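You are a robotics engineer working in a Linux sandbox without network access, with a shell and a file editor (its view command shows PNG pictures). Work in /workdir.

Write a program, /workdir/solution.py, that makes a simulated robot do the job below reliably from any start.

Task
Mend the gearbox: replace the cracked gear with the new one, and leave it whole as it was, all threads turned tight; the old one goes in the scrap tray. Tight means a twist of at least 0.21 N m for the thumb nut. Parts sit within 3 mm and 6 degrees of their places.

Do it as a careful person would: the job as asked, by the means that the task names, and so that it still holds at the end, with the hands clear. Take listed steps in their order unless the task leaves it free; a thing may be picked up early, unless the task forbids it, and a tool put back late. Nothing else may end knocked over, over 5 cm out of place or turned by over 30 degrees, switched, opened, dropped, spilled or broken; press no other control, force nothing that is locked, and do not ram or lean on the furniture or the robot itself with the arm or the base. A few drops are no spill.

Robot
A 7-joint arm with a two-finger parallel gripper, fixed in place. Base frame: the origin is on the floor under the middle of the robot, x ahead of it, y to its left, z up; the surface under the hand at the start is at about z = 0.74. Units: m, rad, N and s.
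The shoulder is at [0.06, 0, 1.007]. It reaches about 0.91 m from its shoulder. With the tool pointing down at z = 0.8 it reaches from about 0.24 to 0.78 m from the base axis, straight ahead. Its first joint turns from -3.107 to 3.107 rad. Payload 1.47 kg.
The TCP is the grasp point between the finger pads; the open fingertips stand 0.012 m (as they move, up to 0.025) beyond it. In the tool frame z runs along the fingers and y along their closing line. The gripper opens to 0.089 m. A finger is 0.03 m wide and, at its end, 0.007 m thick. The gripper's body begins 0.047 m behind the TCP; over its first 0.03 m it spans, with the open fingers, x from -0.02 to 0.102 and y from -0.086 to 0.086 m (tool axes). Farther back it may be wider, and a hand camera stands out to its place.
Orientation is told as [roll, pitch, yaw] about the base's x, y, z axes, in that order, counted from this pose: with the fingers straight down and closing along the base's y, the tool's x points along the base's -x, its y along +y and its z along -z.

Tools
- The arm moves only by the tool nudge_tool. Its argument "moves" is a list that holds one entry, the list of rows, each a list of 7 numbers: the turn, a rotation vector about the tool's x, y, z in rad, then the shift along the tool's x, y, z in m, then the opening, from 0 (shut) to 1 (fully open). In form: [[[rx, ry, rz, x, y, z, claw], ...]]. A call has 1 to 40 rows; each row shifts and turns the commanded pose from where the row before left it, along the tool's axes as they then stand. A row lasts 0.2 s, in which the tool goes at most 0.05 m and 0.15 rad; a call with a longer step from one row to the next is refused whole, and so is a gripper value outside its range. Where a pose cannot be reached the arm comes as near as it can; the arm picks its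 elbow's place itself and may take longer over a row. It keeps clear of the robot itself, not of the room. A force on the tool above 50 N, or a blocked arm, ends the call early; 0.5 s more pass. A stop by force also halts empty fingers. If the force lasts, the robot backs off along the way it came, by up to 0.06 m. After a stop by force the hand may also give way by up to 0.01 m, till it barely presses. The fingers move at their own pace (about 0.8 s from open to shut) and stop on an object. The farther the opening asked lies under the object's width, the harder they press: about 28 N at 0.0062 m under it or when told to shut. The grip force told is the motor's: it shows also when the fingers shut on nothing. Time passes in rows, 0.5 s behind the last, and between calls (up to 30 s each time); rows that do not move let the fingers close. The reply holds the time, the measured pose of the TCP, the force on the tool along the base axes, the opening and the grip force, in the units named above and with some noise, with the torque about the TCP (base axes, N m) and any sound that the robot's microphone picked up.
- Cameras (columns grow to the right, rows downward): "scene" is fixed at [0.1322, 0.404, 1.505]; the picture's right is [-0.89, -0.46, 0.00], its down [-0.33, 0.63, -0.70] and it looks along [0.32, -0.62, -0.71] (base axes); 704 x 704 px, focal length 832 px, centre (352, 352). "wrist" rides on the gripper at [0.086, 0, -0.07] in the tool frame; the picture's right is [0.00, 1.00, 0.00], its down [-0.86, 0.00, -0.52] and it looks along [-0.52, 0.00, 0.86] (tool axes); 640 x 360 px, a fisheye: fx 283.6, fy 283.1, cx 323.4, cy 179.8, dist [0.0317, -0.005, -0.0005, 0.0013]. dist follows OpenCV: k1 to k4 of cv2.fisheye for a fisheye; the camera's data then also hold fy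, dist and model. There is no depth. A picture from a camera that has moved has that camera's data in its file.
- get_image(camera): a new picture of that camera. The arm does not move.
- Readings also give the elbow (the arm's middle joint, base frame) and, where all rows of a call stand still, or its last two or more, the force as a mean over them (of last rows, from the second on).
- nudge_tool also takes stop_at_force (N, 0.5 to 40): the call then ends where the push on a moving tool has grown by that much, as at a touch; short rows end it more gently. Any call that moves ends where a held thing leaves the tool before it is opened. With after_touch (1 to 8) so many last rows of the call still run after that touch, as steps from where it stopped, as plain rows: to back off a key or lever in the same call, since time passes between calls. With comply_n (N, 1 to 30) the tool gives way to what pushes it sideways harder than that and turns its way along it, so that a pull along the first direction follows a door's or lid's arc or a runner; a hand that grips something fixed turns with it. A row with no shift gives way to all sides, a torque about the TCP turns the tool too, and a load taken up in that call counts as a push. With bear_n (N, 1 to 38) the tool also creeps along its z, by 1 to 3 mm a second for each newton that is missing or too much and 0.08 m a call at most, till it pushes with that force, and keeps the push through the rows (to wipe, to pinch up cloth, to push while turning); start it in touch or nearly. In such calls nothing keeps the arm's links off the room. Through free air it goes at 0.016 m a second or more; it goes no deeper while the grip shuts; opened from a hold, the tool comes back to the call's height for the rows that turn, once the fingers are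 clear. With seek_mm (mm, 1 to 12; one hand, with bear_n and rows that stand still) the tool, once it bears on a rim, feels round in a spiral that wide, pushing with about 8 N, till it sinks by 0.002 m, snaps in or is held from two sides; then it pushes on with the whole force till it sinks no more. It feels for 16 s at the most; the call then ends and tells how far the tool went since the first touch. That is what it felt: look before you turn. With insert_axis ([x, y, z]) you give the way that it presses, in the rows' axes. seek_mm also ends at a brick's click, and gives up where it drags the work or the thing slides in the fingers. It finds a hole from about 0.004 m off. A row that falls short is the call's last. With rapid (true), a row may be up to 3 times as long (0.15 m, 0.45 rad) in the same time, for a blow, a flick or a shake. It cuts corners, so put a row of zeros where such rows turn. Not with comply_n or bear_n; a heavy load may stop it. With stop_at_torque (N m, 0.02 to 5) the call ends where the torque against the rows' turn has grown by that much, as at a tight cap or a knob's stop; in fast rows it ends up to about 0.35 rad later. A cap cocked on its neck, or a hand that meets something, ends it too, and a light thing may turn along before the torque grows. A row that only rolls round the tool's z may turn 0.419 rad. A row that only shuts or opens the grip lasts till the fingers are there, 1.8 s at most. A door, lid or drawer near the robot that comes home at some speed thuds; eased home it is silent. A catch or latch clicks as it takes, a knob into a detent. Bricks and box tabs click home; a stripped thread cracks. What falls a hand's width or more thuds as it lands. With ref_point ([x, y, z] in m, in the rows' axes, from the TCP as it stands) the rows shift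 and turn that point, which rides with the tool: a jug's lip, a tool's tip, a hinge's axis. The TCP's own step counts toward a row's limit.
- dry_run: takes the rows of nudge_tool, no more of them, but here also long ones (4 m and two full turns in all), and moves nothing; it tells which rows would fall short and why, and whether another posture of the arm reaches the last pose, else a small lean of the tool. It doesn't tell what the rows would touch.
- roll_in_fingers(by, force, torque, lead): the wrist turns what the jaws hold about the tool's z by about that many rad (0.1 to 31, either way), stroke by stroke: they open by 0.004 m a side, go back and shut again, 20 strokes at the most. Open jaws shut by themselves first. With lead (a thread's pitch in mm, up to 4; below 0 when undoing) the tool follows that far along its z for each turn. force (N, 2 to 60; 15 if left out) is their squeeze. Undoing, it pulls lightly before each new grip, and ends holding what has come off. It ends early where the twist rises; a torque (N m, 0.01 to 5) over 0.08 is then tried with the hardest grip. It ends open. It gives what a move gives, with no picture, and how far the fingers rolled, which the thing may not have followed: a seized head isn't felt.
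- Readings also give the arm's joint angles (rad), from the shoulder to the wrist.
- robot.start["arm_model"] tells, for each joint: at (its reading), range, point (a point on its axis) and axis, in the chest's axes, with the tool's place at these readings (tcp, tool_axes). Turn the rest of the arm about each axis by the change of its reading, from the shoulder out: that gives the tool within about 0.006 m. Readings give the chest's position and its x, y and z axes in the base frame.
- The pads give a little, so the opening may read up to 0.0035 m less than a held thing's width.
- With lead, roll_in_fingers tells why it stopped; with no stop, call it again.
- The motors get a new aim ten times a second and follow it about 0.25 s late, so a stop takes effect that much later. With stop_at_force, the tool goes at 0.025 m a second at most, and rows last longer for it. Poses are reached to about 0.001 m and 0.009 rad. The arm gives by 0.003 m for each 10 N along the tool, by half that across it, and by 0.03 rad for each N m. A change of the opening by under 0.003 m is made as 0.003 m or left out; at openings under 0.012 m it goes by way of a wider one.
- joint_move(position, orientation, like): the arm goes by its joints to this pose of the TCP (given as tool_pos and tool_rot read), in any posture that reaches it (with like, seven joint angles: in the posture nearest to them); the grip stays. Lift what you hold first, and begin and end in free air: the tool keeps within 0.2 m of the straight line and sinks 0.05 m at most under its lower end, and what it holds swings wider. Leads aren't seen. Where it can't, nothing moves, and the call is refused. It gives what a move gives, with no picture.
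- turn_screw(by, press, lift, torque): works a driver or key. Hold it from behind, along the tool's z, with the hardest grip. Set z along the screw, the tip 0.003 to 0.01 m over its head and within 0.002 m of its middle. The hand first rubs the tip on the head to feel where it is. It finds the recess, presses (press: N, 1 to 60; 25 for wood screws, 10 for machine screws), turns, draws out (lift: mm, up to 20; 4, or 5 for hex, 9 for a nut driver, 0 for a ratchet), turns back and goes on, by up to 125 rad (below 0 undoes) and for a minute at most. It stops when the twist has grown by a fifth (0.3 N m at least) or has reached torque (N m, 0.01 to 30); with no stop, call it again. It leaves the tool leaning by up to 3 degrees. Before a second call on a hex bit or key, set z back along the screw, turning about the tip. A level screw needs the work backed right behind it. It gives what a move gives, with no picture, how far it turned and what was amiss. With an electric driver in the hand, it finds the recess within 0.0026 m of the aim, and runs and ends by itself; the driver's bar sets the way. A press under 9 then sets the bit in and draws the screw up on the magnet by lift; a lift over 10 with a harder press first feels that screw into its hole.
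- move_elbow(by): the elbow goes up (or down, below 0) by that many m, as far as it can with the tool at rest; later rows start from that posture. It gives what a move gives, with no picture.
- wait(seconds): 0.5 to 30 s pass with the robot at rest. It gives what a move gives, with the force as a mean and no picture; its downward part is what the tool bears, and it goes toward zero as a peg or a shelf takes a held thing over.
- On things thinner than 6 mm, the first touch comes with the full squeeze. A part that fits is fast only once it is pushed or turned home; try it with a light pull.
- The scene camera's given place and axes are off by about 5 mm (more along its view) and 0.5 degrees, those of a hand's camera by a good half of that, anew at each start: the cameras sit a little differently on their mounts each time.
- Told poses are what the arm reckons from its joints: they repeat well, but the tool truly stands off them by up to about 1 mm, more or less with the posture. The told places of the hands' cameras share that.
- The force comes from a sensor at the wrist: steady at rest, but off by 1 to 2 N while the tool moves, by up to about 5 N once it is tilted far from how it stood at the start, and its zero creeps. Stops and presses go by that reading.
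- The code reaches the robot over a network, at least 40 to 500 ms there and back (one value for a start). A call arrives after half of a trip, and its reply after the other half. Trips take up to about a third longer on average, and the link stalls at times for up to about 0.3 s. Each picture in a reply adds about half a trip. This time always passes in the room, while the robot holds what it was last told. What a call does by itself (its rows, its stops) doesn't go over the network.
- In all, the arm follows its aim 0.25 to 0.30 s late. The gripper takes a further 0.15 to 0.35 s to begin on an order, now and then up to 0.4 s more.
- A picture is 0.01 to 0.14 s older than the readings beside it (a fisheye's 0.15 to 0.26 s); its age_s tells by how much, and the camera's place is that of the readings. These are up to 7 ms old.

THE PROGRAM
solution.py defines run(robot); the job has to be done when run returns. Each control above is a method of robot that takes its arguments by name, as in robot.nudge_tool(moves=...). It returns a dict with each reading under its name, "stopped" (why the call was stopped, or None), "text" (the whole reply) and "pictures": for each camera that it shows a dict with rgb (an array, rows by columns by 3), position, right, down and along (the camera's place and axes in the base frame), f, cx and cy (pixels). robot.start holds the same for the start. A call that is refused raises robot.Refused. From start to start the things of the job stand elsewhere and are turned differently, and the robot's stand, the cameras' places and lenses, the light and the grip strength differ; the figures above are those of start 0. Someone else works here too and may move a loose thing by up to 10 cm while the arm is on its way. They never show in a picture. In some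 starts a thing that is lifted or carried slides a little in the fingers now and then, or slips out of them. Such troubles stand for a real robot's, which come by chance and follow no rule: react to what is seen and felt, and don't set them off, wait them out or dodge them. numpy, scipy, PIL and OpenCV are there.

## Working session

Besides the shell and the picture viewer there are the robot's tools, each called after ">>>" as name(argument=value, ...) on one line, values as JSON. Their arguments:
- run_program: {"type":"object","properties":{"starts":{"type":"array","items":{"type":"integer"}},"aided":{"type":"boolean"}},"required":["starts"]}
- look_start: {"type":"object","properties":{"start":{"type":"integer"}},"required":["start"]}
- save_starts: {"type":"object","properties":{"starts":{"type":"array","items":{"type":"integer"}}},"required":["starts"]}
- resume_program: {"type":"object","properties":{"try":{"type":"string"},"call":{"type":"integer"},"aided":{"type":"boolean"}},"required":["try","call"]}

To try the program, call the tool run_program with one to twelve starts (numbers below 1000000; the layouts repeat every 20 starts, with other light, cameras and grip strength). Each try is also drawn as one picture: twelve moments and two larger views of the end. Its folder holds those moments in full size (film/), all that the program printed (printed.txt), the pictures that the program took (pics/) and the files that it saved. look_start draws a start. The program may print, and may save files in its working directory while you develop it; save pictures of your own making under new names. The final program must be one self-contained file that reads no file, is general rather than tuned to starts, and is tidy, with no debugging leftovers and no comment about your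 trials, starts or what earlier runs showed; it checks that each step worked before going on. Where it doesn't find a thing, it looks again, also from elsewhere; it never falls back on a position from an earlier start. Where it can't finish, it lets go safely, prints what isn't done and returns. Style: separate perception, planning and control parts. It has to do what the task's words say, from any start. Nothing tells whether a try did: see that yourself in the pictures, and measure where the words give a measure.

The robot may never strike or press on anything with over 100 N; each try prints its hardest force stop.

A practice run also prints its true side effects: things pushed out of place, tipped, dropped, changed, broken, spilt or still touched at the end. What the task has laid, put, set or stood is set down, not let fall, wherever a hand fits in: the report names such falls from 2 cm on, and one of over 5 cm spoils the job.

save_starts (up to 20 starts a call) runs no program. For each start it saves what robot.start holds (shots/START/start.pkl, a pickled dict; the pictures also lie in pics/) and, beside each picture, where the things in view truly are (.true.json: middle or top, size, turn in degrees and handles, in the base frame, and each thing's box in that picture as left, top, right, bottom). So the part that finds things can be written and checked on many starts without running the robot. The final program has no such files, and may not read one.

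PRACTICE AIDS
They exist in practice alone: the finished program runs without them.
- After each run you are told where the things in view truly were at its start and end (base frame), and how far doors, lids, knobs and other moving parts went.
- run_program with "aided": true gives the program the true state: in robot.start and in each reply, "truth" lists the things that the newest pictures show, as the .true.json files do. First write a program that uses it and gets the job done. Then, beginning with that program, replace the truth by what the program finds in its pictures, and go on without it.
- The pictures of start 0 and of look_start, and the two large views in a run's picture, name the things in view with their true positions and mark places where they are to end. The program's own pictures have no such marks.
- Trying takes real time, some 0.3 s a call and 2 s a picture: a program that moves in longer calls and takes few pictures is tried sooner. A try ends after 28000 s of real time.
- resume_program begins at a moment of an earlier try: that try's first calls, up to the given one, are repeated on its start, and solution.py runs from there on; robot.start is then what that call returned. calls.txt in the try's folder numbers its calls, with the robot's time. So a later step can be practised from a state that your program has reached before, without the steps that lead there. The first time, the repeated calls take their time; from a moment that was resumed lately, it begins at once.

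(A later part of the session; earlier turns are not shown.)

```bash
cd /workdir && cat src/e_job.py
```

```text
# ======================================================================================
# The job
# ======================================================================================

TIGHT = 0.33                # N m, with a margin over what is asked
TRIES = 5


class Scout:
    """Moves the hand camera about to find things, and keeps the kit up to date."""

    def __init__(self, eyes, hand, kit):
        self.eyes, self.hand, self.arm, self.kit = eyes, hand, hand.arm, kit

    def three_wrists(self):
        """Wrist angles that show a thing from all round, the nearest first."""
        return np.array([2.0, 0.0, -2.0]) * (1 if self.arm.wrist > 0 else -1)

    def overview(self, place, wrist):
        """A picture from high up, with the place near its middle."""
        yaw = yaw_for(place, wrist)
        self.hand.soar(place[:2] + 0.06 * hand_axes(yaw)[:2, 0], yaw)
        return self.eyes.wrist()

    def close_views(self, place):
        """Slanting pictures of a place from three sides."""
        views = []
        self.arm.set_opening(FULL_OPENING)
        for wrist in self.three_wrists():
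            yaw = yaw_for(place, wrist)
            stand = within_reach(place[:2] + 0.08 * hand_axes(yaw)[:2, 0], *REACH)
            self.hand.hover(stand, yaw, max(self.hand.safe_height(stand, stand) - self.hand.travel_height, 0.03))
            views.append(self.eyes.wrist())
        return views

    # ------------------------------------------------------------ the survey

    def survey(self):
        """Find the gearbox, the loose things and the bare parts of the table."""
        kit = self.kit
        box, views = self.find_box()
        box = self.calibrate_on_nuts(box, views)
        views = [view.remounted(self.eyes.mount) for view in views]
        for part in (kit.new, kit.tray):
            found = [pose for view in views for pose in find_all(view, part.kind, kit.table, box.pos, 0.42)]
            part.pose = found[0] if found else self.search(part, box.pos)
        kit.layout = Layout(box, TableMap(views, box), kit.parts)
        for part in kit.parts:
            if part.mounted:
                kit.layout.mount(part)
        for part in (kit.cover, kit.green, kit.blue, *kit.nuts):
            kit.layout.reserve_spot(part)

    def find_box(self):
        """The gearbox's rough frame, and pictures of the table round it from three sides."""
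        for view in self.first_looks():
            guess = find_gearbox(view, self.kit.table)
            if guess is None:
                continue
            views = [self.overview(guess.pos, wrist) for wrist in self.three_wrists()]
            boxes = [box for box in (find_gearbox(view, self.kit.table) for view in views)
                     if box is not None and flat_distance(box.pos, guess.pos) < 0.05]
            if boxes:
                return Pose(np.mean([box.pos for box in boxes], 0), boxes[0].axes), views
        raise Trouble("the gearbox is nowhere to be seen")

    def first_looks(self):
        yield self.eyes.scene()
        yield self.eyes.wrist()
        for way in (0.0, 0.7, -0.7):
            yield self.overview(0.5 * turn_about(Z, way)[:, 0], 2.0)

    def calibrate_on_nuts(self, box, views):
        """Look at both nuts from all round and touch one; this fixes the box and the camera."""
        studs = box.place([[nut.station, 0, 0] for nut in self.kit.nuts])[:, :2]
        views = list(views)
        for stud, over in ((1, 0.085), (0, 0.05)):
            place = [*studs[stud], self.kit.table + NUT.seat + NUT.height + over]
            for wrist in self.three_wrists():
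                self.arm.move(place, yaw_for(place, wrist))
                views.append(self.eyes.wrist())
        studs = self.solve_mount(views, studs, (0.016, 0.004))
        self.feel_height(studs[0])
        studs = self.solve_mount(views, studs, (0.008, 0.002))
        way = studs[1] - studs[0]
        return Pose.upright([*studs.mean(0), self.kit.table], np.arctan2(way[1], way[0]))

    def solve_mount(self, views, studs, slacks):
        """Correct the hand camera's mount by the pictures of the nuts. Gives the studs' places."""
        foot = self.kit.table + NUT.seat
        for slack in slacks:
            sightings = []
            for view in (view.remounted(self.eyes.mount) for view in views):
                for number, stud in enumerate(studs):
                    nut = measure(view, NUT, Pose.upright([*stud, foot]), slack)
                    if nut is not None:
                        sightings.append((view.picture, number, view.camera.project(nut.place(NUT.height * Z))))
            if min(sum(s[1] == number for s in sightings) for number in (0, 1)) < 3:
                raise Trouble("the nuts do not show well enough")
            self.eyes.mount, studs, error = calibrate(sightings, studs, foot + NUT.height)
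        if error > 1.0:
            raise Trouble("the pictures of the nuts do not agree")
        return studs

    def feel_height(self, stud):
        """Touch a nut's top with the shut fingers; the table lies a known way under it."""
        arm = self.arm
        touch = self.kit.table + NUT.seat + NUT.height + FINGERTIP
        arm.set_opening(0.0)
        arm.move([*stud, touch + 0.018])
        for force, step in ((4.0, 0.002), (2.5, 0.001)):
            if not arm.feel_down(arm.height - 0.034, -np.inf, force, step):
                raise Trouble("the fingers found no nut to touch")
            felt = arm.height
            arm.slide(0.004)
        self.kit.table += felt - touch
        self.hand.rise()

    # ------------------------------------------------------------ things that stand on the table

    def spot(self, view, part, near, reach):
        """The part's pose on the table if this picture shows it, leaving out its twin."""
        twins = [p for p in self.kit.parts if p is not part and p.kind is part.kind]
        for pose in find_all(view, part.kind, self.kit.table, near, reach):
            if all(flat_distance(pose.pos, twin.pose.pos) > 0.015 for twin in twins):
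                last = pose.yaw if part.pose is None else part.pose.yaw
                return Pose.upright(pose.pos, last + wrap(pose.yaw - last, np.pi))
        return None

    def places_round(self, near):
        """Places to look at from above when a thing is not where it was, each with a wrist angle."""
        for shift, wrist in (((0, 0), -1.6), ((0, 0), 1.6), ((0, 0.2), -1.6), ((0, -0.2), 1.6), ((-0.1, 0), 0.0)):
            yield near[:2] + turn_about(Z, bearing(near))[:2, :2] @ shift, wrist

    def search(self, part, near):
        """Look for a part from above and from several sides."""
        for place, wrist in self.places_round(near):
            pose = self.spot(self.overview(place, wrist), part, near, 0.45)
            if pose is not None:
                return pose
        raise Trouble(f"the {part.name} is nowhere to be seen")

    def sight(self, part, within=0.006):
        """Bring the part's pose up to date. True if it still stands where it was thought to."""
        view, before = self.eyes.wrist(), part.pose
        found = measure(view, part.kind, before, 0.005) or self.spot(view, part, before.pos, 0.16)
        part.pose = found or self.search(part, before.pos)
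        return (found is not None and flat_distance(found.pos, before.pos) < within
                and abs(wrap(found.yaw - before.yaw)) < 16 * within)

    # ------------------------------------------------------------ things that may lie anyhow

    def spot_fallen(self, views, part, near, reach):
        layout = self.kit.layout
        if part.kind is COVER:
            return next(filter(None, (self.spot(view, part, near, reach) for view in views)), None)
        return find_fallen(views, part.kind, near, reach, layout.table, lambda pos: layout.could_be_at(part, pos))

    def search_fallen(self, part, near):
        for place, _ in self.places_round(near):
            views = [self.overview(place, wrist) for wrist in self.three_wrists()]
            pose = self.spot_fallen(views, part, place, 0.3)
            if pose is not None:
                return pose
        raise Trouble(f"the {part.name} is nowhere to be seen")

    def locate(self, part):
        """Find a part that may be anywhere and any way up, also back on its shaft or studs."""
        layout = self.kit.layout
        for _ in range(4):
            near, seat = part.pose.pos, layout.seat(part)
            views = self.close_views(near)
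            rise = rise_over_seat(views, part.kind, seat) if flat_distance(near, seat.pos) < 0.06 else None
            if rise is not None:
                layout.mount(part, rise)
                return
            part.pose = self.spot_fallen(views, part, near, 0.13) or self.search_fallen(part, near)
            part.mounted = False
            if flat_distance(part.pose.pos, near) < 0.035:
                return
        raise Trouble(f"the {part.name} could not be pinned down")

    # ------------------------------------------------------------ checks

    def check_hold(self):
        """Measure where the carried part sits between the fingers; trouble if it has slid."""
        hand = self.hand
        shift = shift_in_hand(self.eyes.wrist(), hand.part.kind, hand.in_hand) or 0.0
        if abs(shift) > 0.002:
            raise Slipped(f"the {hand.part.name} has slid in the fingers")

    def shows_home(self, part):
        """Whether one picture shows a part fully down in its place."""
        rise = rise_over_seat([self.eyes.wrist()], part.kind, self.kit.layout.seat(part))
        return rise is not None and rise < HOME_SLACK[part.kind.shape]

    def check_home(self, part):
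        """Make sure that a part which has been let go is fully down in its place."""
        self.kit.layout.mount(part)
        if not self.shows_home(part):
            self.locate(part)
        if not self.kit.is_home(part):
            raise Trouble(f"the {part.name} is not down in its place")

    def check_scrapped(self, gear):
        tray = self.kit.tray
        self.hand.open_for(gear)
        self.hand.hover(tray.pose.pos, self.kit.layout.grip_stance(gear, tray.pose, self.arm.wrist).yaw, 0.07)
        self.sight(tray)
        seen = measure(self.eyes.wrist(), gear.kind, Pose.upright([*gear.pose.pos[:2], self.kit.table + TRAY_FLOOR]))
        if seen is None:
            self.locate(gear)
        else:
            gear.pose = seen
        if not self.kit.is_in_tray(gear):
            raise Trouble(f"the {gear.name} is not in the tray")


class Job:
    """The steps of the repair, each tried till it has been seen or felt to work."""

    def __init__(self, robot):
        self.kit = Kit()
        self.arm = Arm(robot)
        self.hand = Hand(self.arm, self.kit)
        self.scout = Scout(Eyes(robot, self.arm), self.hand, self.kit)

    @property
    def layout(self):
        return self.kit.layout

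    def steps(self):
        """The whole job: what each step is called, its method, and the parts it is given."""
        kit = self.kit
        yield "survey the table", self.scout.survey, ()
        for part in (*kit.nuts, kit.cover, kit.green, kit.blue):
            yield f"take off the {part.name}", self.lay_aside, (part,)
        yield "put the cracked gear in the tray", self.scrap, (kit.cracked,)
        for gear in (kit.new, kit.blue, kit.green):
            yield f"fit the {gear.name}", self.fit_gear, (gear,)
        yield "fit the cover", self.fit_cover, (kit.cover,)
        for nut in kit.nuts:
            yield f"screw on the {nut.name}", self.fit_nut, (nut,)
        yield "see that the cracked gear is still in the tray", self.scrap, (kit.cracked,)

    def run(self):
        steps = list(self.steps())
        while steps and self.attempt(*steps[0]):
            steps.pop(0)
        print("Not done: " + "; ".join(name for name, _, _ in steps) if steps else "The gearbox is mended.")

    def attempt(self, name, method, parts):
        tries = TRIES
        while tries > 0:
            try:
                for part in parts:
                    self.retrieve(part)
                method(*parts)
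                return True
            except Trouble as trouble:
                print(f"Trouble at '{name}': {trouble}")
                tries -= 0.4 if isinstance(trouble, Slipped) else 1
                self.hand.recover()
                for part in parts:
                    part.astray = True
        return False

    # ------------------------------------------------------------ loose parts

    def retrieve(self, part):
        """If a part has gone astray, find it, and stand it on the table unless it rests well."""
        for _ in range(6):
            if not part.astray:
                return
            self.scout.locate(part)
            part.astray = not self.kit.is_settled(part)
            if part.astray:
                self.hand.seize(part)
                self.hand.park()
        raise Trouble(f"the {part.name} cannot be set upright")

    def pick_up(self, part, wrist):
        """Take a part from the table; follow it if it has been moved, and free it if it is hemmed in."""
        hand = self.hand
        for _ in range(8):
            stance = self.layout.grip_stance(part, part.pose, wrist)
            hand.open_for(part)
            hand.hover(stance.pos, stance.yaw)
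            if not self.scout.sight(part):
                continue
            shift = self.layout.way_out(part, stance)
            if shift is not None:
                hand.drag(part, shift)
                continue
            hand.come_over(part)
            if self.scout.sight(part):
                hand.aim_at(part)
                hand.close_on(part)
                hand.carry(part)
                return
        raise Trouble(f"the {part.name} could not be pinned down")

    def dismount(self, part):
        if part.kind is NUT:
            self.unscrew(part)
        else:
            self.hand.take_off(part)

    def lay_aside(self, part):
        """Take a part off the box, if it is on it, and stand it on the table."""
        if part.mounted:
            self.dismount(part)
            self.hand.park()
            if not part.astray:
                self.scout.sight(part)
            self.retrieve(part)

    def scrap(self, gear):
        if gear.mounted:
            self.dismount(gear)
        elif not self.kit.is_in_tray(gear):
            self.pick_up(gear, self.arm.wrist)
        if self.hand.part is gear:
            self.lay_in_tray(gear)
        self.scout.check_scrapped(gear)

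    def lay_in_tray(self, gear):
        hand, tray = self.hand, self.kit.tray
        for _ in range(5):
            yaw = self.layout.grip_stance(gear, tray.pose, self.arm.wrist).yaw
            hand.hover(tray.pose.pos - 0.04 * hand_axes(yaw)[:, 0], yaw, 0.03)
            if not self.scout.sight(tray, 0.02):
                continue
            hand.hover(tray.pose.pos, yaw)
            if hand.set_down(self.kit.table + TRAY_FLOOR + hand.drop) < 0.015:
                hand.let_go()
                return
        raise Trouble("the tray could not be pinned down")

    # ------------------------------------------------------------ putting together

    def offer(self, part, yaw):
        """Hold the carried part exactly over its shaft or studs. Gives the TCP's height when home."""
        arm, hand, seat = self.arm, self.hand, self.layout.seat(part)
        hand.hover(seat.pos, yaw)
        if part.kind is not COVER:
            self.scout.check_hold()
        arm.move([*seat.pos[:2], self.kit.table + part.kind.post + 0.006 + hand.in_hand.pos[2]])
        arm.align(seat.pos, hand.in_hand.pos, yaw if part.kind is COVER else None, 0.0005)
        return seat.pos[2] + hand.in_hand.pos[2]

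    def fit_gear(self, gear):
        self.lay_aside(gear)
        self.pick_up(gear, self.arm.wrist)
        self.lower_gear(gear, self.offer(gear, self.layout.box_yaw(gear, self.arm.wrist)))
        self.hand.let_go()
        self.scout.check_home(gear)

    def lower_gear(self, gear, home):
        """Feel a gear onto its shaft, and turn it a little whenever its teeth land on others."""
        arm = self.arm
        for _ in range(10):
            arm.feel_down(home - 0.004, home + 0.002)
            rise = arm.height - home
            if rise < 0.002 or rise < 0.009 and self.scout.shows_home(gear):
                return
            if rise > SHAFT_TOP - gear.kind.seat - 0.004:
                self.scout.check_hold()
                arm.feel_for_hole()
            else:
                arm.slide(0.003)
                arm.roll(0.3 * 2 * np.pi / TEETH)
        raise Trouble(f"the {gear.name} does not go home")

    def fit_cover(self, cover):
        arm, hand, seat = self.arm, self.hand, self.layout.seat(cover)
        self.lay_aside(cover)
        self.pick_up(cover, arm.wrist)
        yaw = seat.yaw + np.pi * (hand.in_hand.axes[0, 0] > 0)
        home = self.offer(cover, yaw)
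        for along in (0, 0.0012, -0.0012, 0.0024, -0.0024):
            arm.align(seat.place(along * X), hand.in_hand.pos, yaw)
            arm.feel_down(home - 0.004, home + 0.002)
            rise = arm.height - home
            if rise < 0.009:
                break
            arm.slide(0.003)
        else:
            raise Trouble("the cover does not go over the studs")
        hand.let_go()
        self.layout.mount(cover)
        if rise > 0.002:
            self.scout.check_home(cover)

    # ------------------------------------------------------------ the threads

    def comes_away(self, unloaded):
        """Pull lightly on the gripped nut. If the thread still holds it, ease off again."""
        self.arm.slide(0.0025, rest=3)
        if self.arm.lift_force < unloaded - 3.0:
            self.arm.slide(-0.0025)
            return False
        return not self.arm.slide(0.008, 0.002, stop_at_force=8)

    def face_nut(self, nut, wrist):
        """Hover over a stud with the wrist wound up. Gives the force reading in free air."""
        stud = self.layout.seat(nut).pos
        self.hand.hover(stud, yaw_for(stud, wrist))
        self.arm.roll(wrist - self.arm.wrist, rest=2)
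        return self.arm.lift_force

    def rewind(self, nut, wrist):
        """Open round the nut and turn the hand back for the next stroke."""
        arm = self.arm
        self.hand.open_for(nut)
        arm.roll(wrist - arm.wrist, sink=arm.height - nut.pose.pos[2] - NUT.grip_height, rest=2)
        arm.align(nut.pose.pos, FINGERTIP / 2 * Z)

    def stroke(self, nut, wrist, **options):
        """Turn the gripped nut till the wrist is at an angle. Gives the reason if it was stopped."""
        arm, before = self.arm, self.arm.wrist
        lead = THREAD_PITCH / (2 * np.pi)
        stopped = arm.roll(wrist - before, sink=(wrist - before) * lead, **options)
        self.layout.mount(nut, np.clip(self.layout.rise_of(nut) - (arm.wrist - before) * lead, 0.0, 0.0085))
        return stopped

    def unscrew(self, nut):
        self.hand.open_for(nut)
        unloaded = self.face_nut(nut, WRIST_LIMIT)
        self.hand.come_over(nut)
        for _ in range(12):
            self.hand.close_on(nut)
            self.stroke(nut, -WRIST_LIMIT)
            if self.layout.rise_of(nut) > 0.005 and self.comes_away(unloaded):
                self.hand.carry(nut)
                return
            self.rewind(nut, WRIST_LIMIT)
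        raise Trouble(f"the {nut.name} does not come off")

    def start_thread(self, nut):
        """Set the nut on its stud and turn it till the thread holds it."""
        arm = self.arm
        self.lay_aside(nut)
        self.pick_up(nut, -WRIST_LIMIT)
        for _ in range(3):
            unloaded = self.face_nut(nut, -WRIST_LIMIT)
            home = self.offer(nut, arm.yaw)
            arm.feel_down(home + 0.003, home + 0.009)
            if arm.height > home + 0.0105:
                arm.feel_for_hole()
            arm.roll(WRIST_LIMIT - arm.wrist, pace=0.3, bear_n=4, stop_at_torque=0.15)
            rise = min(arm.height - home, 0.007)
            if not self.comes_away(unloaded):
                self.hand.part = None
                self.layout.mount(nut, rise)
                return
        raise Trouble(f"the thread of the {nut.name} does not catch")

    def fit_nut(self, nut):
        arm, hand = self.arm, self.hand
        if nut.mounted and self.layout.rise_of(nut) < 0.006:
            hand.open_for(nut)
            self.face_nut(nut, -WRIST_LIMIT)
            hand.come_over(nut)
        else:
            self.start_thread(nut)
        for _ in range(12):
            self.rewind(nut, -WRIST_LIMIT)
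            arm.grip(NUT.width)
            pace = 0.4 if self.layout.rise_of(nut) > 0.0025 else 0.25
            if self.stroke(nut, WRIST_LIMIT, pace=pace, stop_at_torque=0.12):
                break
        self.layout.mount(nut)
        self.rewind(nut, -0.5)
        if not any(arm.tighten(TIGHT) for _ in range(4)):
            raise Trouble(f"the {nut.name} does not get tight")
        hand.let_go()
        self.scout.check_home(nut)


def run(robot):
    Job(robot).run()
```

```bash
cd /workdir && cat src/c_planning.py
```

```text
# ======================================================================================
# Planning
# ======================================================================================

SHOULDER = np.array([0.06, 0.0])
REACH = (0.30, 0.70)        # where parts may be laid, from the base's axis
WRIST_LIMIT = 2.75
HOME_SLACK = {"gear": 0.004, "nut": 0.003, "cover": 0.0045}     # as pictures tell it
LEANS = (-0.35, 1.25)       # how far the hand can lean close to the table: camera down, camera up
HEADROOM = 0.098            # whatever travels stays this far over the table
ALL_ROUND = np.arange(24) * np.pi / 12
HAND_SWEEP = 0.125          # the radius that the hand's body and camera need to turn all round


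def hand_axes(yaw, lean=0.0):
    """The tool's axes. Its back leans towards `yaw`, and the camera is on the other side."""
    return turn_about(Z, yaw) @ turn_about(Y, lean) @ np.diag([-1.0, 1.0, -1.0])


def bearing(pos):
    return float(np.arctan2(pos[1] - SHOULDER[1], pos[0] - SHOULDER[0]))


def within_reach(pos, nearest, farthest):
    """The nearest place on the floor plan that lies within these distances of the base's axis."""
    radius = np.hypot(pos[0], pos[1])
    return np.asarray(pos[:2]) * np.clip(radius, nearest, farthest) / radius


def wrist_for(pos, yaw):
    """The last joint's angle with the elbow up and the hand at this place and yaw."""
    return wrap(np.pi + bearing(pos) - yaw)


def yaw_for(pos, wrist):
    return wrap(np.pi + bearing(pos) - wrist)


def turning_cost(pos, yaw, wrist):
    """What it costs to take up a yaw, coming from a wrist angle."""
    wanted = wrist_for(pos, yaw)
    return abs(wanted - wrist) + 1000 * (abs(wanted) > WRIST_LIMIT - 0.2)


def righting_lean(in_hand):
    """The hand's lean at which a thing held in this pose would be upright."""
    return wrap(np.arctan2(in_hand.axes[0, 2], -in_hand.axes[2, 2]) - 1.0) + 1.0


def standing_lean(in_hand):
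    """The nearest to the righting lean that the hand can do close to the table."""
    return float(np.clip(righting_lean(in_hand), *LEANS))


@dataclass(frozen=True)
class Stance:
    """A place and attitude of the hand, and the width of what is between the fingers there."""
    pos: np.ndarray
    yaw: float
    lean: float
    width: float

    @property
    def tool(self):
        return Pose(self.pos, hand_axes(self.yaw, self.lean))


def open_width(width):
    return width + 0.015


def finger_drop(lean):
    """How far the lowest corner of the fingers lies under the TCP."""
    return FINGERTIP * np.cos(lean) + 0.015 * abs(np.sin(lean))


def load_drop(kind, in_hand, lean):
    """How far the lowest point of a held thing, or of the fingers, lies under the TCP."""
    points = in_hand.place(rims_of(kind)) @ hand_axes(0.0, lean).T
    return max(-points[..., 2].min(), finger_drop(lean))


def hand_slabs(opening):
    """The hand as slabs in the tool frame: from x, to x, half width in y, and front in z."""
    half = opening / 2
    return [(-0.015, 0.015, half + 0.008, FINGERTIP), (-0.015, 0.015, half + 0.016, 0.008),
            (-0.018, 0.018, half + 0.024, -0.012), (-0.02, 0.02, min(half + 0.045, 0.086), -0.027),
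            (-0.03, 0.102, 0.086, -0.047), (-0.05, 0.05, 0.05, -0.10)]


def clearance(obstacles, stance):
    """How far the open hand stays from the nearest of some points, each the top of something."""
    x, y, z = stance.tool.local(obstacles).T
    return min(np.max([near - x, x - far, np.abs(y) - half, z - front], 0).min(initial=1.0)
               for near, far, half, front in hand_slabs(open_width(stance.width)))


def top_points(kind, pose):
    """Points along the upper edges of a thing."""
    if kind.discs:
        return pose.place(np.vstack([rings([radius + 0.002], 20, top)[0] for radius, _, top in kind.discs]))
    return pose.place(outline(COVER_HALF if kind is COVER else TRAY_HALF, step=0.008) + kind.height * Z)


def distance_to(kind, pose, points):
    """How far points lie outside a thing's footprint."""
    local = Pose.upright(pose.pos, pose.yaw).local(points)[..., :2]
    if kind.discs:
        return np.linalg.norm(local, axis=-1) - kind.radius
    return (np.abs(local) - (COVER_HALF if kind is COVER else TRAY_HALF)).max(-1)


def grips_on(kind, pose):
    """Ways to take a thing that lies anyhow: the fingertips' place, yaw, lean and width.

    The fingers come along its axis as usual where they can, or else across its widest disc.
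    """
    axis = pose.axes[:, 2]
    if kind is COVER:
        yaws = pose.yaw + np.array([0, np.pi])
    elif np.sin(pose.tilt) < 0.15:
        yaws = ALL_ROUND
    else:
        yaws = np.arctan2(axis[1], axis[0]) + np.array([0, np.pi])
    for yaw in yaws:
        along = np.arctan2(axis @ turn_about(Z, yaw)[:, 0], axis[2])
        lean = np.clip(along, *LEANS)
        if abs(along - lean) < 0.25:
            yield pose.place((kind.height - kind.depth) * Z), yaw, lean, kind.width
        if kind.discs and pose.tilt > 0.5:
            for lean in (-0.25, 0.0):
                tip = pose.place(kind.middle * Z) + 0.33 * kind.radius * hand_axes(yaw, lean)[:, 2]
                yield tip, yaw, lean, 2 * kind.radius - 0.0007


class Layout:
    """What stands where on the table, and the choices that follow from that."""

    def __init__(self, box, table_map, parts):
        self.box, self.map, self.parts = box, table_map, parts
        self.table = box.pos[2]
        self.spots = {}
        self.clutter = self._clutter()
        grid, depth = self.map.grid[::2, ::2], self.clutter[::2, ::2]
        flank = (depth > 0) & (depth < 0.125)
        self.strangers = grid[flank] + np.outer(2.2 * depth[flank], Z)

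    def _clutter(self):
        """For each cell, how deep it lies within something else that stands on the table.

        Such things are taken to rise steeply from their outline.
        """
        local = self.box.local(self.map.grid)
        known = np.linalg.norm(np.maximum(np.abs(local[..., :2]) - PLATE_HALF, 0), axis=-1) < 0.05
        for part in self.parts:
            if part.pose is not None and not part.mounted:
                known |= distance_to(part.kind, part.pose, self.map.grid) < 0.03
        nearward = local[..., 1] * np.sign(self.box.local(np.zeros(3))[1])
        known |= nearward > np.percentile(nearward[self.map.bare], 99) - 0.015
        return ndimage.distance_transform_edt(self.map.seen & ~self.map.bare & ~known) * self.map.STEP

    def seat(self, part):
        return self.box.compose(Pose(np.array([part.station, 0.0, part.kind.seat])))

    def rise_of(self, part):
        """How high a mounted part is over its seat."""
        return part.pose.pos[2] - self.seat(part).pos[2]

    def mount(self, part, rise=0.0):
        """Note that a part is on its shaft or studs."""
        part.mounted, part.pose = True, self.seat(part).compose(Pose(rise * Z))

    def could_be_at(self, part, pos):
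        """False within the clutter and at the part's twin."""
        cell = np.round((pos[:2] - self.map.grid[0, 0, :2]) / self.map.STEP).astype(int)
        twins = [p for p in self.parts if p is not part and p.kind is part.kind]
        return (self.clutter[tuple(np.clip(cell, 0, len(self.clutter) - 1))] < 0.02
                and all(flat_distance(pos, twin.pose.pos) > 0.015 for twin in twins))

    def obstacles(self, but):
        """The tops of the gearbox and of the loose things, save one."""
        points = [outline(PLATE_HALF, inset, 0.008) + PLATE_TOP * Z for inset in (0.0, 0.015)]
        for station in COVER_HOLES:
            stud = abs(station) == STUD_STATION
            points.append(rings([0.008 if stud else 0.004], 8, STUD_TOP if stud else SHAFT_TOP, station)[0])
        return np.vstack([self.box.place(np.vstack(points))]
                         + [top_points(p.kind, p.pose) for p in self.parts if p is not but])

    def safe_height(self, start, end, radius, drop):
        """The TCP's least height between two places at which the hand may face any way.

        What hangs under the TCP has this radius and drop.
        """
        way = np.linspace(start[:2], end[:2], 15)
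        distance = np.linalg.norm(self.strangers[:, None, :2] - way, axis=-1).min(1)
        needed = self.strangers[:, 2] + np.where(distance < radius + 0.01, drop + 0.01, -0.035)
        return needed[distance < HAND_SWEEP].max(initial=0.0)

    def _roominess(self, obstacles, stance):
        return 3 * min(clearance(obstacles, stance), 0.010) + min(clearance(self.strangers, stance), 0.02)

    def _roomiest(self, part, stances, wrist):
        """The best of some stances: roomy first, then with the wrist near an angle."""
        obstacles = self.obstacles(part)
        return max(stances, key=lambda s: self._roominess(obstacles, s) - 0.002 * turning_cost(s.pos, s.yaw, wrist))

    def grip_stance(self, part, pose, wrist):
        """How the hand best holds a part that stands upright in a pose."""
        kind = part.kind
        yaws = pose.yaw + np.array([0, np.pi]) if kind is COVER else self.box.yaw + ALL_ROUND
        return self._roomiest(part, [Stance(pose.place(kind.grip_height * Z), yaw, 0.0, kind.width) for yaw in yaws], wrist)

    def press_stance(self, part, wrist):
        """How the shut fingers best press on the top of an upright part."""
        tcp = part.pose.place((part.kind.height + FINGERTIP) * Z)
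        return self._roomiest(part, [Stance(tcp, yaw, 0.0, 0.0) for yaw in self.box.yaw + ALL_ROUND], wrist)

    def way_out(self, part, stance):
        """A shift along the table that frees a flat part which leaves the hand no room, or None."""
        obstacles = np.vstack([self.obstacles(part), self.strangers])
        if part.kind.shape == "gear" or clearance(obstacles, stance) > 0.002:
            return None

        def gap(shift):
            return np.mean([distance_to(part.kind, part.pose, obstacles - share * shift).min() for share in (0.3, 1.0)])
        best = max(0.03 * turn_about(Z, ALL_ROUND)[:, :, 0], key=gap)
        return best if gap(best) > gap(0 * best) + 0.004 else None

    def box_yaw(self, part, wrist):
        """The yaw at which the fingers close across the box, the nearer way round."""
        return min((self.box.yaw, self.box.yaw + np.pi), key=lambda yaw: turning_cost(self.seat(part).pos, yaw, wrist))

    def ways_to_seize(self, part, pose):
        """Stances for taking a fallen part, the best first: roomy, and fit to set it upright."""
        obstacles, rated = self.obstacles(part), []
        for tip, yaw, lean, width in grips_on(part.kind, pose):
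            tcp = tip - FINGERTIP * hand_axes(yaw, lean)[:, 2]
            tcp[2] = max(tcp[2], self.table + finger_drop(lean) + 0.0012)
            stance = Stance(tcp, yaw, lean, width)
            in_hand = stance.tool.relative(pose)
            left = abs(righting_lean(in_hand) - standing_lean(in_hand))
            rated.append((self._roominess(obstacles, stance) - 0.01 * left - 0.002 * abs(lean)
                          - 0.0003 * min(turning_cost(tcp, yaw, 0.0), 30), stance))
        return [stance for _, stance in sorted(rated, key=lambda pair: -pair[0])]

    def ways_to_stand(self, part, in_hand, width, wrist):
        """Stances that set a held part on a bare spot, as upright as the hand can.

        They leave the hand room to take the part again once the gearbox is closed.
        """
        kind, lean = part.kind, standing_lean(in_hand)
        closed = [top_points(p.kind, self.seat(p)) for p in self.parts if p.kind in (NUT, COVER)]
        obstacles = np.vstack([self.obstacles(part), self.strangers, *closed])
        height = self.table + load_drop(kind, in_hand, lean)
        yaws = self.box.yaw + ALL_ROUND[::12 if kind is COVER else 2]
        for spot in self.free_spots(part):
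            for yaw in sorted(yaws, key=lambda yaw: turning_cost(spot, yaw, wrist if lean < 0.5 else 0.0)):
                tcp = spot - hand_axes(yaw, lean) @ in_hand.place(kind.middle * Z)
                stance = Stance(np.array([*tcp[:2], height]), yaw, lean, width)
                if abs(wrist_for(tcp, yaw)) < WRIST_LIMIT and clearance(obstacles, stance) > 0.009:
                    yield stance

    def free_spots(self, part):
        """Bare, reachable places for a part, the handiest first."""
        grid, kind = self.map.grid, part.kind
        room = ndimage.distance_transform_edt(np.pad(self.map.bare, 1))[1:-1, 1:-1] * self.map.STEP
        for other in self.parts:
            for pose in (other.pose, self.spots.get(other)):
                if other is not part and pose is not None:
                    room = np.minimum(room, distance_to(other.kind, pose, grid))
        if kind is COVER:
            along = self.box.axes[:2, 0] / self.map.STEP
            room = np.min([ndimage.shift(room, along * station, order=0)
                           for station in np.linspace(-0.09, 0.09, 7)], 0)
        grid, room = grid[::2, ::2].reshape(-1, 3), room[::2, ::2].ravel()
        radius = np.linalg.norm(grid[:, :2], axis=1)
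        cost = (np.linalg.norm(grid - self.seat(part).pos, axis=1)
                + 0.5 * np.maximum(radius - np.linalg.norm(self.box.pos[:2]), 0)
                + 3.0 * np.maximum(kind.radius + 0.04 - room, 0))
        usable = (room > kind.radius + 0.02) & (radius > REACH[0]) & (radius < REACH[1])
        return grid[usable][np.argsort(cost[usable])]

    def reserve_spot(self, part):
        """Keep a place free for a part, so that others do not take the only one that suits it."""
        in_hand = Pose(part.kind.grip_height * Z, hand_axes(0.0).T)
        stance = next(self.ways_to_stand(part, in_hand, part.kind.width, 0.0), None)
        if stance is None:
            raise Trouble(f"there is no room on the table for the {part.name}")
        self.spots[part] = stance.tool.compose(in_hand)

    def rule_out(self, pose, kind):
        self.map.bare &= distance_to(kind, pose, self.map.grid) > 0



class Kit:
    """The things of the job, and what is known of their places."""

    def __init__(self):
        self.nuts = [Part("nut at the green gear", NUT, -STUD_STATION, mounted=True),
                     Part("nut at the new gear", NUT, STUD_STATION, mounted=True)]
        self.cover = Part("cover", COVER, 0.0, mounted=True)
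        self.green = Part("green gear", GREEN, -SHAFT_PITCH, mounted=True)
        self.blue = Part("blue gear", BLUE, 0.0, mounted=True)
        self.cracked = Part("cracked gear", CRACKED, SHAFT_PITCH, mounted=True)
        self.new = Part("new gear", NEW, SHAFT_PITCH)
        self.tray = Part("scrap tray", TRAY)
        self.parts = [*self.nuts, self.cover, self.green, self.blue, self.cracked, self.new, self.tray]
        self.table = NOMINAL_TABLE
        self.layout = None

    def is_home(self, part):
        return part.mounted and self.layout.rise_of(part) < HOME_SLACK[part.kind.shape]

    def is_in_tray(self, part):
        middle = part.pose.place(part.kind.middle * Z)
        lowest = part.pose.place(rims_of(part.kind))[..., 2].min()
        inside = -distance_to(TRAY, self.tray.pose, middle)
        return inside > part.kind.radius - 0.008 and lowest < self.table + 0.012

    def is_settled(self, part):
        """Whether a part rests in a way that the job can go on from."""
        stands = part.pose.tilt < 0.05 and abs(part.pose.pos[2] - self.table) < 0.001
        return part.mounted or stands and not self.is_in_tray(part)
```

```bash
cd /workdir && cat src/d_control.py
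```

```text
# ======================================================================================
# Control
# ======================================================================================

class Arm:
    """Moves the hand and watches over what it holds."""
    ROW_SHIFT, ROW_TURN, ROW_ROLL, MOST_ROWS = 0.04, 0.14, 0.4, 36

    def __init__(self, robot):
        self.robot = robot
        self.reading = robot.start if "tool_pos" in robot.start else robot.wait(seconds=0.5)
        self.claw = min(self.opening / FULL_OPENING, 1.0)
        self.lean = 0.0
        self.held_width = None

    # ------------------------------------------------------------ readings

    @property
    def tool(self):
        turn = Rotation.from_euler("xyz", self.reading["tool_rot"]).as_matrix()
        return Pose(np.array(self.reading["tool_pos"], float), turn @ hand_axes(0.0))

    @property
    def yaw(self):
        closing = self.tool.axes[:, 1]
        return float(np.arctan2(-closing[0], closing[1]))

    @property
    def height(self):
        return self.reading["tool_pos"][2]

    @property
    def opening(self):
        return self.reading["grip_width"]

    @property
    def wrist(self):
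        """The last joint's angle as it would be with the elbow up."""
        joint = self.reading["joint angles"][6]
        return joint + wrap(wrist_for(self.tool.pos, self.yaw) - joint)

    @property
    def is_twisted(self):
        """Whether the elbow has wandered off to the side."""
        return abs(self.reading["joint angles"][2]) > 1.0

    @property
    def lift_force(self):
        return self.reading.get("mean force", self.reading["ft_force"])[2]

    # ------------------------------------------------------------ calls

    def _call(self, control, **arguments):
        try:
            self.reading = control(**arguments)
        except self.robot.Refused as refusal:
            raise Trouble(f"the robot refused: {refusal}") from refusal
        stopped = self.reading["stopped"]
        if self.held_width is not None and (self.opening < self.held_width - 0.006 or "left the tool" in (stopped or "")):
            self.held_width = None
            raise Slipped("it slipped out of the fingers")
        return stopped

    def _send(self, rows, rest=0, **options):
        """Run rows of turn and shift. Gives the reason if the call was stopped."""
        rows = [[*map(float, row), self.claw] for row in list(rows) + [np.zeros(6)] * rest]
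        return self._call(self.robot.nudge_tool, moves=[rows], **options)

    def _glide(self, pos, turn, count, rest):
        """Shift, yaw and take up the wanted lean, easing in and out."""
        start, shift = self.tool.axes, pos - self.tool.pos
        leaning = Rotation.from_matrix(start.T @ hand_axes(self.yaw, self.lean)).as_rotvec()
        count = max(count, int(1.3 * (abs(turn) + np.linalg.norm(leaning)) / self.ROW_TURN) + 1)
        even = np.arange(1, count + 1) / count
        rows, axes, done = [], start, 0.0
        for share in even - 0.045 * np.sin(2 * np.pi * even):
            after = turn_about(Z, turn * share) @ start @ turn_about(leaning, share)
            rows.append([*Rotation.from_matrix(axes.T @ after).as_rotvec(), *(axes.T @ shift) * (share - done)])
            axes, done = after, share
        return self._send(rows, rest)

    # ------------------------------------------------------------ through free air

    def turn_to(self, pos, yaw):
        """The turn about the vertical that leads to a yaw at a place, with the wrist in its range."""
        return self.wrist + wrap(bearing(pos) - bearing(self.tool.pos)) - wrist_for(pos, yaw)

    def move(self, pos, yaw=None, rest=1):
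        """Go in a straight line; a large turn is mostly made before setting off."""
        pos = np.array(pos, float)
        count = min(int(1.3 * np.linalg.norm(pos - self.tool.pos) / self.ROW_SHIFT) + 2, self.MOST_ROWS)
        turn = 0.0 if yaw is None else self.turn_to(pos, yaw)
        excess = abs(turn) - count * self.ROW_TURN / 1.3
        if excess > 0.4:
            self.roll(-np.sign(turn) * excess)
            turn = self.turn_to(pos, yaw)
        stopped = self._glide(pos, turn, count, rest)
        if stopped or np.linalg.norm(self.tool.pos - pos) > 0.015:
            raise Trouble(f"the arm did not get to {np.round(pos, 3)}: {stopped or 'out of reach'}")

    def rise_to(self, z):
        if self.height < z - 0.003:
            self.move([*self.tool.pos[:2], z], rest=0)

    def lean_to(self, lean):
        if lean != self.lean:
            self.lean = lean
            self.move(self.tool.pos)

    def swing(self, pos, yaw):
        """Go by the joints into the posture with the elbow up. Only high over the table."""
        self.lean = 0.0
        self._call(self.robot.joint_move, position=[float(v) for v in pos], orientation=[0.0, 0.0, float(wrap(yaw))],
                   like=[bearing(pos), 0.1, 0.0, 1.9, 0.0, 1.1, float(wrist_for(pos, yaw))])

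    def can_take_up(self, stance, over):
        """Whether the arm can go over a stance at a height, lean there and sink into it."""
        upright, leaning = hand_axes(stance.yaw), stance.tool.axes
        above = self.tool.local([*stance.pos[:2], over])
        rows = [[0, 0, -self.turn_to(stance.pos, stance.yaw), *above],
                [*Rotation.from_matrix(upright.T @ leaning).as_rotvec(), 0, 0, 0],
                [0, 0, 0, *leaning[2] * (stance.pos[2] - over)]]
        try:
            reply = self.robot.dry_run(moves=[[[*map(float, row), self.claw] for row in rows]])
        except self.robot.Refused:
            return False
        return not reply.get("would fall short")

    # ------------------------------------------------------------ close to things

    def align(self, target, point=np.zeros(3), yaw=None, within=0.0008):
        """Bring a point of the tool frame exactly over a place, by small steps."""
        for _ in range(5):
            error = (np.asarray(target) - self.tool.place(point)) * [1, 1, 0]
            turn = 0.0 if yaw is None else wrap(yaw - self.yaw)
            if np.linalg.norm(error) < within and abs(turn) < 0.004:
                return
            count = int(max(np.linalg.norm(error) / self.ROW_SHIFT, abs(turn) / self.ROW_TURN)) + 1
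            error = error if np.linalg.norm(error) > 0.003 else 0.55 * error
            self._send([[0, 0, -0.8 * turn / count, *(self.tool.axes.T @ error) / count]] * count, rest=1)

    def slide(self, rise, step=0.004, rest=0, **options):
        """Go straight up or down. Gives the reason if it was stopped."""
        count = min(int(abs(rise) / step) + 1, self.MOST_ROWS)
        return self._send([[0, 0, 0, *(self.tool.axes[2] * rise / count)]] * count, rest, **options)

    def feel_down(self, z, enough, force=4.0, step=0.002):
        """Sink towards `z`; true if something bears. A touch above `enough` is tried once more."""
        for _ in range(5):
            before = self.height
            if not self.slide(z - before, step, stop_at_force=force):
                return False
            if self.height < enough or before - self.height < 0.0007:
                break
        return True

    def draw_up(self, z):
        """Lift what is held to a height, without forcing it. False if it sticks."""
        return any(not self.slide(z - self.height, 0.005, stop_at_force=10) for _ in range(3))

    def wipe(self, shift):
        """Go along the table, bearing down lightly."""
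        count = int(np.linalg.norm(shift) / 0.003) + 1
        self._send([[0, 0, 0, *(self.tool.axes.T @ shift / count)]] * count, bear_n=5)

    def feel_for_hole(self):
        self._send([], rest=3, bear_n=5, seek_mm=5)

    def roll(self, angle, sink=0.0, pace=ROW_ROLL, **options):
        """Turn about the fingers' own axis; positive is the way that tightens a nut."""
        count = min(int(abs(angle) / pace) + 1, self.MOST_ROWS)
        return self._send([[0, 0, angle / count, 0, 0, sink / count]] * count, **options)

    # ------------------------------------------------------------ the fingers

    def set_opening(self, width):
        self.held_width = None
        self.claw = min(width / FULL_OPENING, 1.0)
        self._send([], rest=1)

    def grip(self, width):
        """Shut the fingers on something that should be this wide."""
        self.set_opening(0.0)
        if abs(self.opening - width) > 0.004:
            raise Trouble(f"the fingers shut to {self.opening:.3f} m, not {width:.3f} m")
        self.held_width = self.opening

    def tighten(self, torque):
        """Twist a nut with the hardest grip. True if the twist rose to the torque."""
        self.held_width = None
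        self._call(self.robot.roll_in_fingers, by=1.5, force=60, torque=torque, lead=1000 * THREAD_PITCH)
        self.claw = min(self.opening / FULL_OPENING, 1.0)
        return "rose to the torque" in self.reading["text"]



class Hand:
    """Takes, carries and lays down parts, keeping them and itself clear of the rest."""

    def __init__(self, arm, kit):
        self.arm, self.kit = arm, kit
        self.part = None            # what it carries
        self.in_hand = None         # the pose of what it has gripped, in the tool frame

    # ------------------------------------------------------------ getting about

    @property
    def drop(self):
        """How far the fingers and their load may hang under the TCP."""
        if self.part is None:
            return FINGERTIP
        leans = (0.0, self.arm.lean, standing_lean(self.in_hand))
        return max(load_drop(self.part.kind, self.in_hand, lean) for lean in leans)

    @property
    def travel_height(self):
        return self.kit.table + HEADROOM + self.drop

    def safe_height(self, start, end):
        radius = COVER_HALF[0] if self.part is self.kit.cover else 0.05
        return max(self.kit.layout.safe_height(start, end, radius, self.drop), self.travel_height)

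    def rise(self):
        """Go straight up to where nothing is in the way, and stand the hand upright."""
        self.arm.rise_to(self.travel_height)
        self.arm.lean_to(0.0)

    def soar(self, place, yaw):
        """Go high over a place, or as near to it as is easy, into the arm's best posture."""
        pos = np.r_[within_reach(place, 0.32, 0.62), self.travel_height + 0.19]
        self.rise()
        self.arm.rise_to(pos[2])
        self.arm.swing(pos, yaw)

    def hover(self, place, yaw, extra=0.0):
        """Go over a place, to the travel height or some way above it."""
        arm = self.arm
        self.rise()
        if self.part is None and arm.is_twisted:
            self.soar(place, yaw)
        z = self.travel_height + extra
        safe = self.safe_height(arm.tool.pos, place)
        arm.rise_to(max(z, safe))
        arm.move([*place[:2], max(z, safe)], yaw)
        if safe > z:
            arm.move([*place[:2], z])

    def take_up_first(self, stances):
        """Hover and lean over the first of some stances that the arm can do, and give it."""
        self.rise()
        for stance in islice(stances, 60):
            if abs(stance.lean) < 0.1 or self.arm.can_take_up(stance, self.travel_height):
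                self.hover(stance.pos, stance.yaw)
                self.arm.lean_to(stance.lean)
                return stance
        raise Trouble("the hand cannot get there")

    # ------------------------------------------------------------ taking

    def open_for(self, part):
        self.arm.set_opening(open_width(part.kind.width))

    def sink_to(self, z, margin, step):
        """Go down through what should be free air."""
        if self.arm.feel_down(z, z + margin, 6.0, step) and self.arm.height > z + margin:
            raise Trouble("the hand met something on its way down")

    def aim_at(self, part):
        square = self.arm.yaw + wrap(part.pose.yaw - self.arm.yaw, np.pi)
        self.arm.align(part.pose.pos, yaw=square if part.kind is COVER else None)

    def come_over(self, part):
        """Bring the open fingers just above an upright part."""
        z = part.pose.pos[2] + part.kind.height + FINGERTIP + 0.008
        if part.mounted:
            z = max(z, self.kit.table + SHAFT_TOP + FINGERTIP + 0.004)
        self.sink_to(z, 0.003, 0.005)
        self.aim_at(part)

    def close_on(self, part):
        """Sink round an upright part from just above it, and grip it."""
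        arm = self.arm
        z = part.pose.pos[2] + part.kind.grip_height
        self.sink_to(z, 0.002, 0.004)
        if abs(arm.height - z) > 0.0006:
            arm.slide(z - arm.height)
        arm.grip(part.kind.width)
        flipped = abs(wrap(part.pose.yaw - arm.yaw)) > np.pi / 2
        self.in_hand = Pose(arm.tool.local(part.pose.pos) * [1, 0, 1],
                            hand_axes(0.0).T @ turn_about(Z, np.pi * flipped))

    def carry(self, part, caught_till=0.0):
        """Lift the gripped part; up to a height of its foot, it may catch on something."""
        self.part, part.mounted = part, False
        z = min(caught_till + self.drop, self.travel_height)
        if z > self.arm.height and not self.arm.draw_up(z):
            raise Trouble(f"the {part.name} sticks")
        self.rise()

    def take_off(self, part):
        """Lift a gear or the cover off the box."""
        self.open_for(part)
        self.hover(part.pose.pos, self.kit.layout.box_yaw(part, self.arm.wrist))
        self.come_over(part)
        self.close_on(part)
        self.carry(part, self.kit.table + part.kind.post + 0.004)

    def drag(self, part, shift):
        """Press the shut fingers on a part, and draw it along the table."""
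        arm = self.arm
        stance = self.kit.layout.press_stance(part, arm.wrist)
        self.hover(stance.pos, stance.yaw)
        arm.set_opening(0.0)
        self.sink_to(stance.pos[2] + 0.008, 0.003, 0.005)
        arm.feel_down(stance.pos[2] - 0.004, stance.pos[2] + 0.002)
        arm.wipe(shift)
        part.pose = Pose(part.pose.pos + shift, part.pose.axes)
        self.rise()

    def seize(self, part):
        """Take a part that lies anyhow."""
        arm = self.arm
        stance = self.take_up_first(self.kit.layout.ways_to_seize(part, part.pose))
        arm.set_opening(open_width(stance.width))
        arm.align(stance.pos)
        self.sink_to(stance.pos[2], 0.005, 0.004)
        arm.grip(stance.width)
        self.in_hand = arm.tool.relative(part.pose)
        self.carry(part, self.kit.table + HEADROOM)

    # ------------------------------------------------------------ laying down

    def set_down(self, z):
        """Lower the TCP towards a height till the part stands. Gives how far above it that was."""
        if not self.arm.feel_down(z + 0.012, z + 0.012, 5.0, 0.005):
            self.arm.feel_down(z - 0.008, z + 0.002, 3.0)
        return self.arm.height - z

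    def let_go(self):
        """Open the fingers and draw them clear."""
        arm = self.arm
        if self.part is not None:
            self.part.pose = arm.tool.compose(self.in_hand)
        self.part = None
        if arm.claw == 0:
            arm.set_opening(open_width(arm.opening))
        arm.slide(0.025, 0.01)
        self.rise()

    def park(self):
        """Lay the carried part on a bare spot of the table."""
        arm, part, layout = self.arm, self.part, self.kit.layout
        for _ in range(4):
            stance = self.take_up_first(layout.ways_to_stand(part, self.in_hand, arm.opening, arm.wrist))
            early = self.set_down(stance.pos[2])
            if early < 0.012:
                self.let_go()
                part.pose = Pose.upright([*part.pose.pos[:2], self.kit.table], part.pose.yaw)
                part.astray |= early > 0.004
                layout.spots.pop(part, None)
                return
            layout.rule_out(arm.tool.compose(self.in_hand), part.kind)
        raise Trouble(f"no bare spot was found for the {part.name}")

    def recover(self):
        """Get the hand empty and clear, whatever went wrong."""
        for remedy in (self._park_load, self._ground_load, self.let_go):
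            try:
                remedy()
            except Trouble as trouble:
                print(f"Trouble in recovering: {trouble}")

    def _park_load(self):
        if self.part is not None and self.arm.held_width is not None:
            self.carry(self.part, self.kit.table + HEADROOM)
            self.park()

    def _ground_load(self):
        if self.part is not None and self.arm.held_width is not None:
            self.set_down(self.kit.table + self.drop)
```

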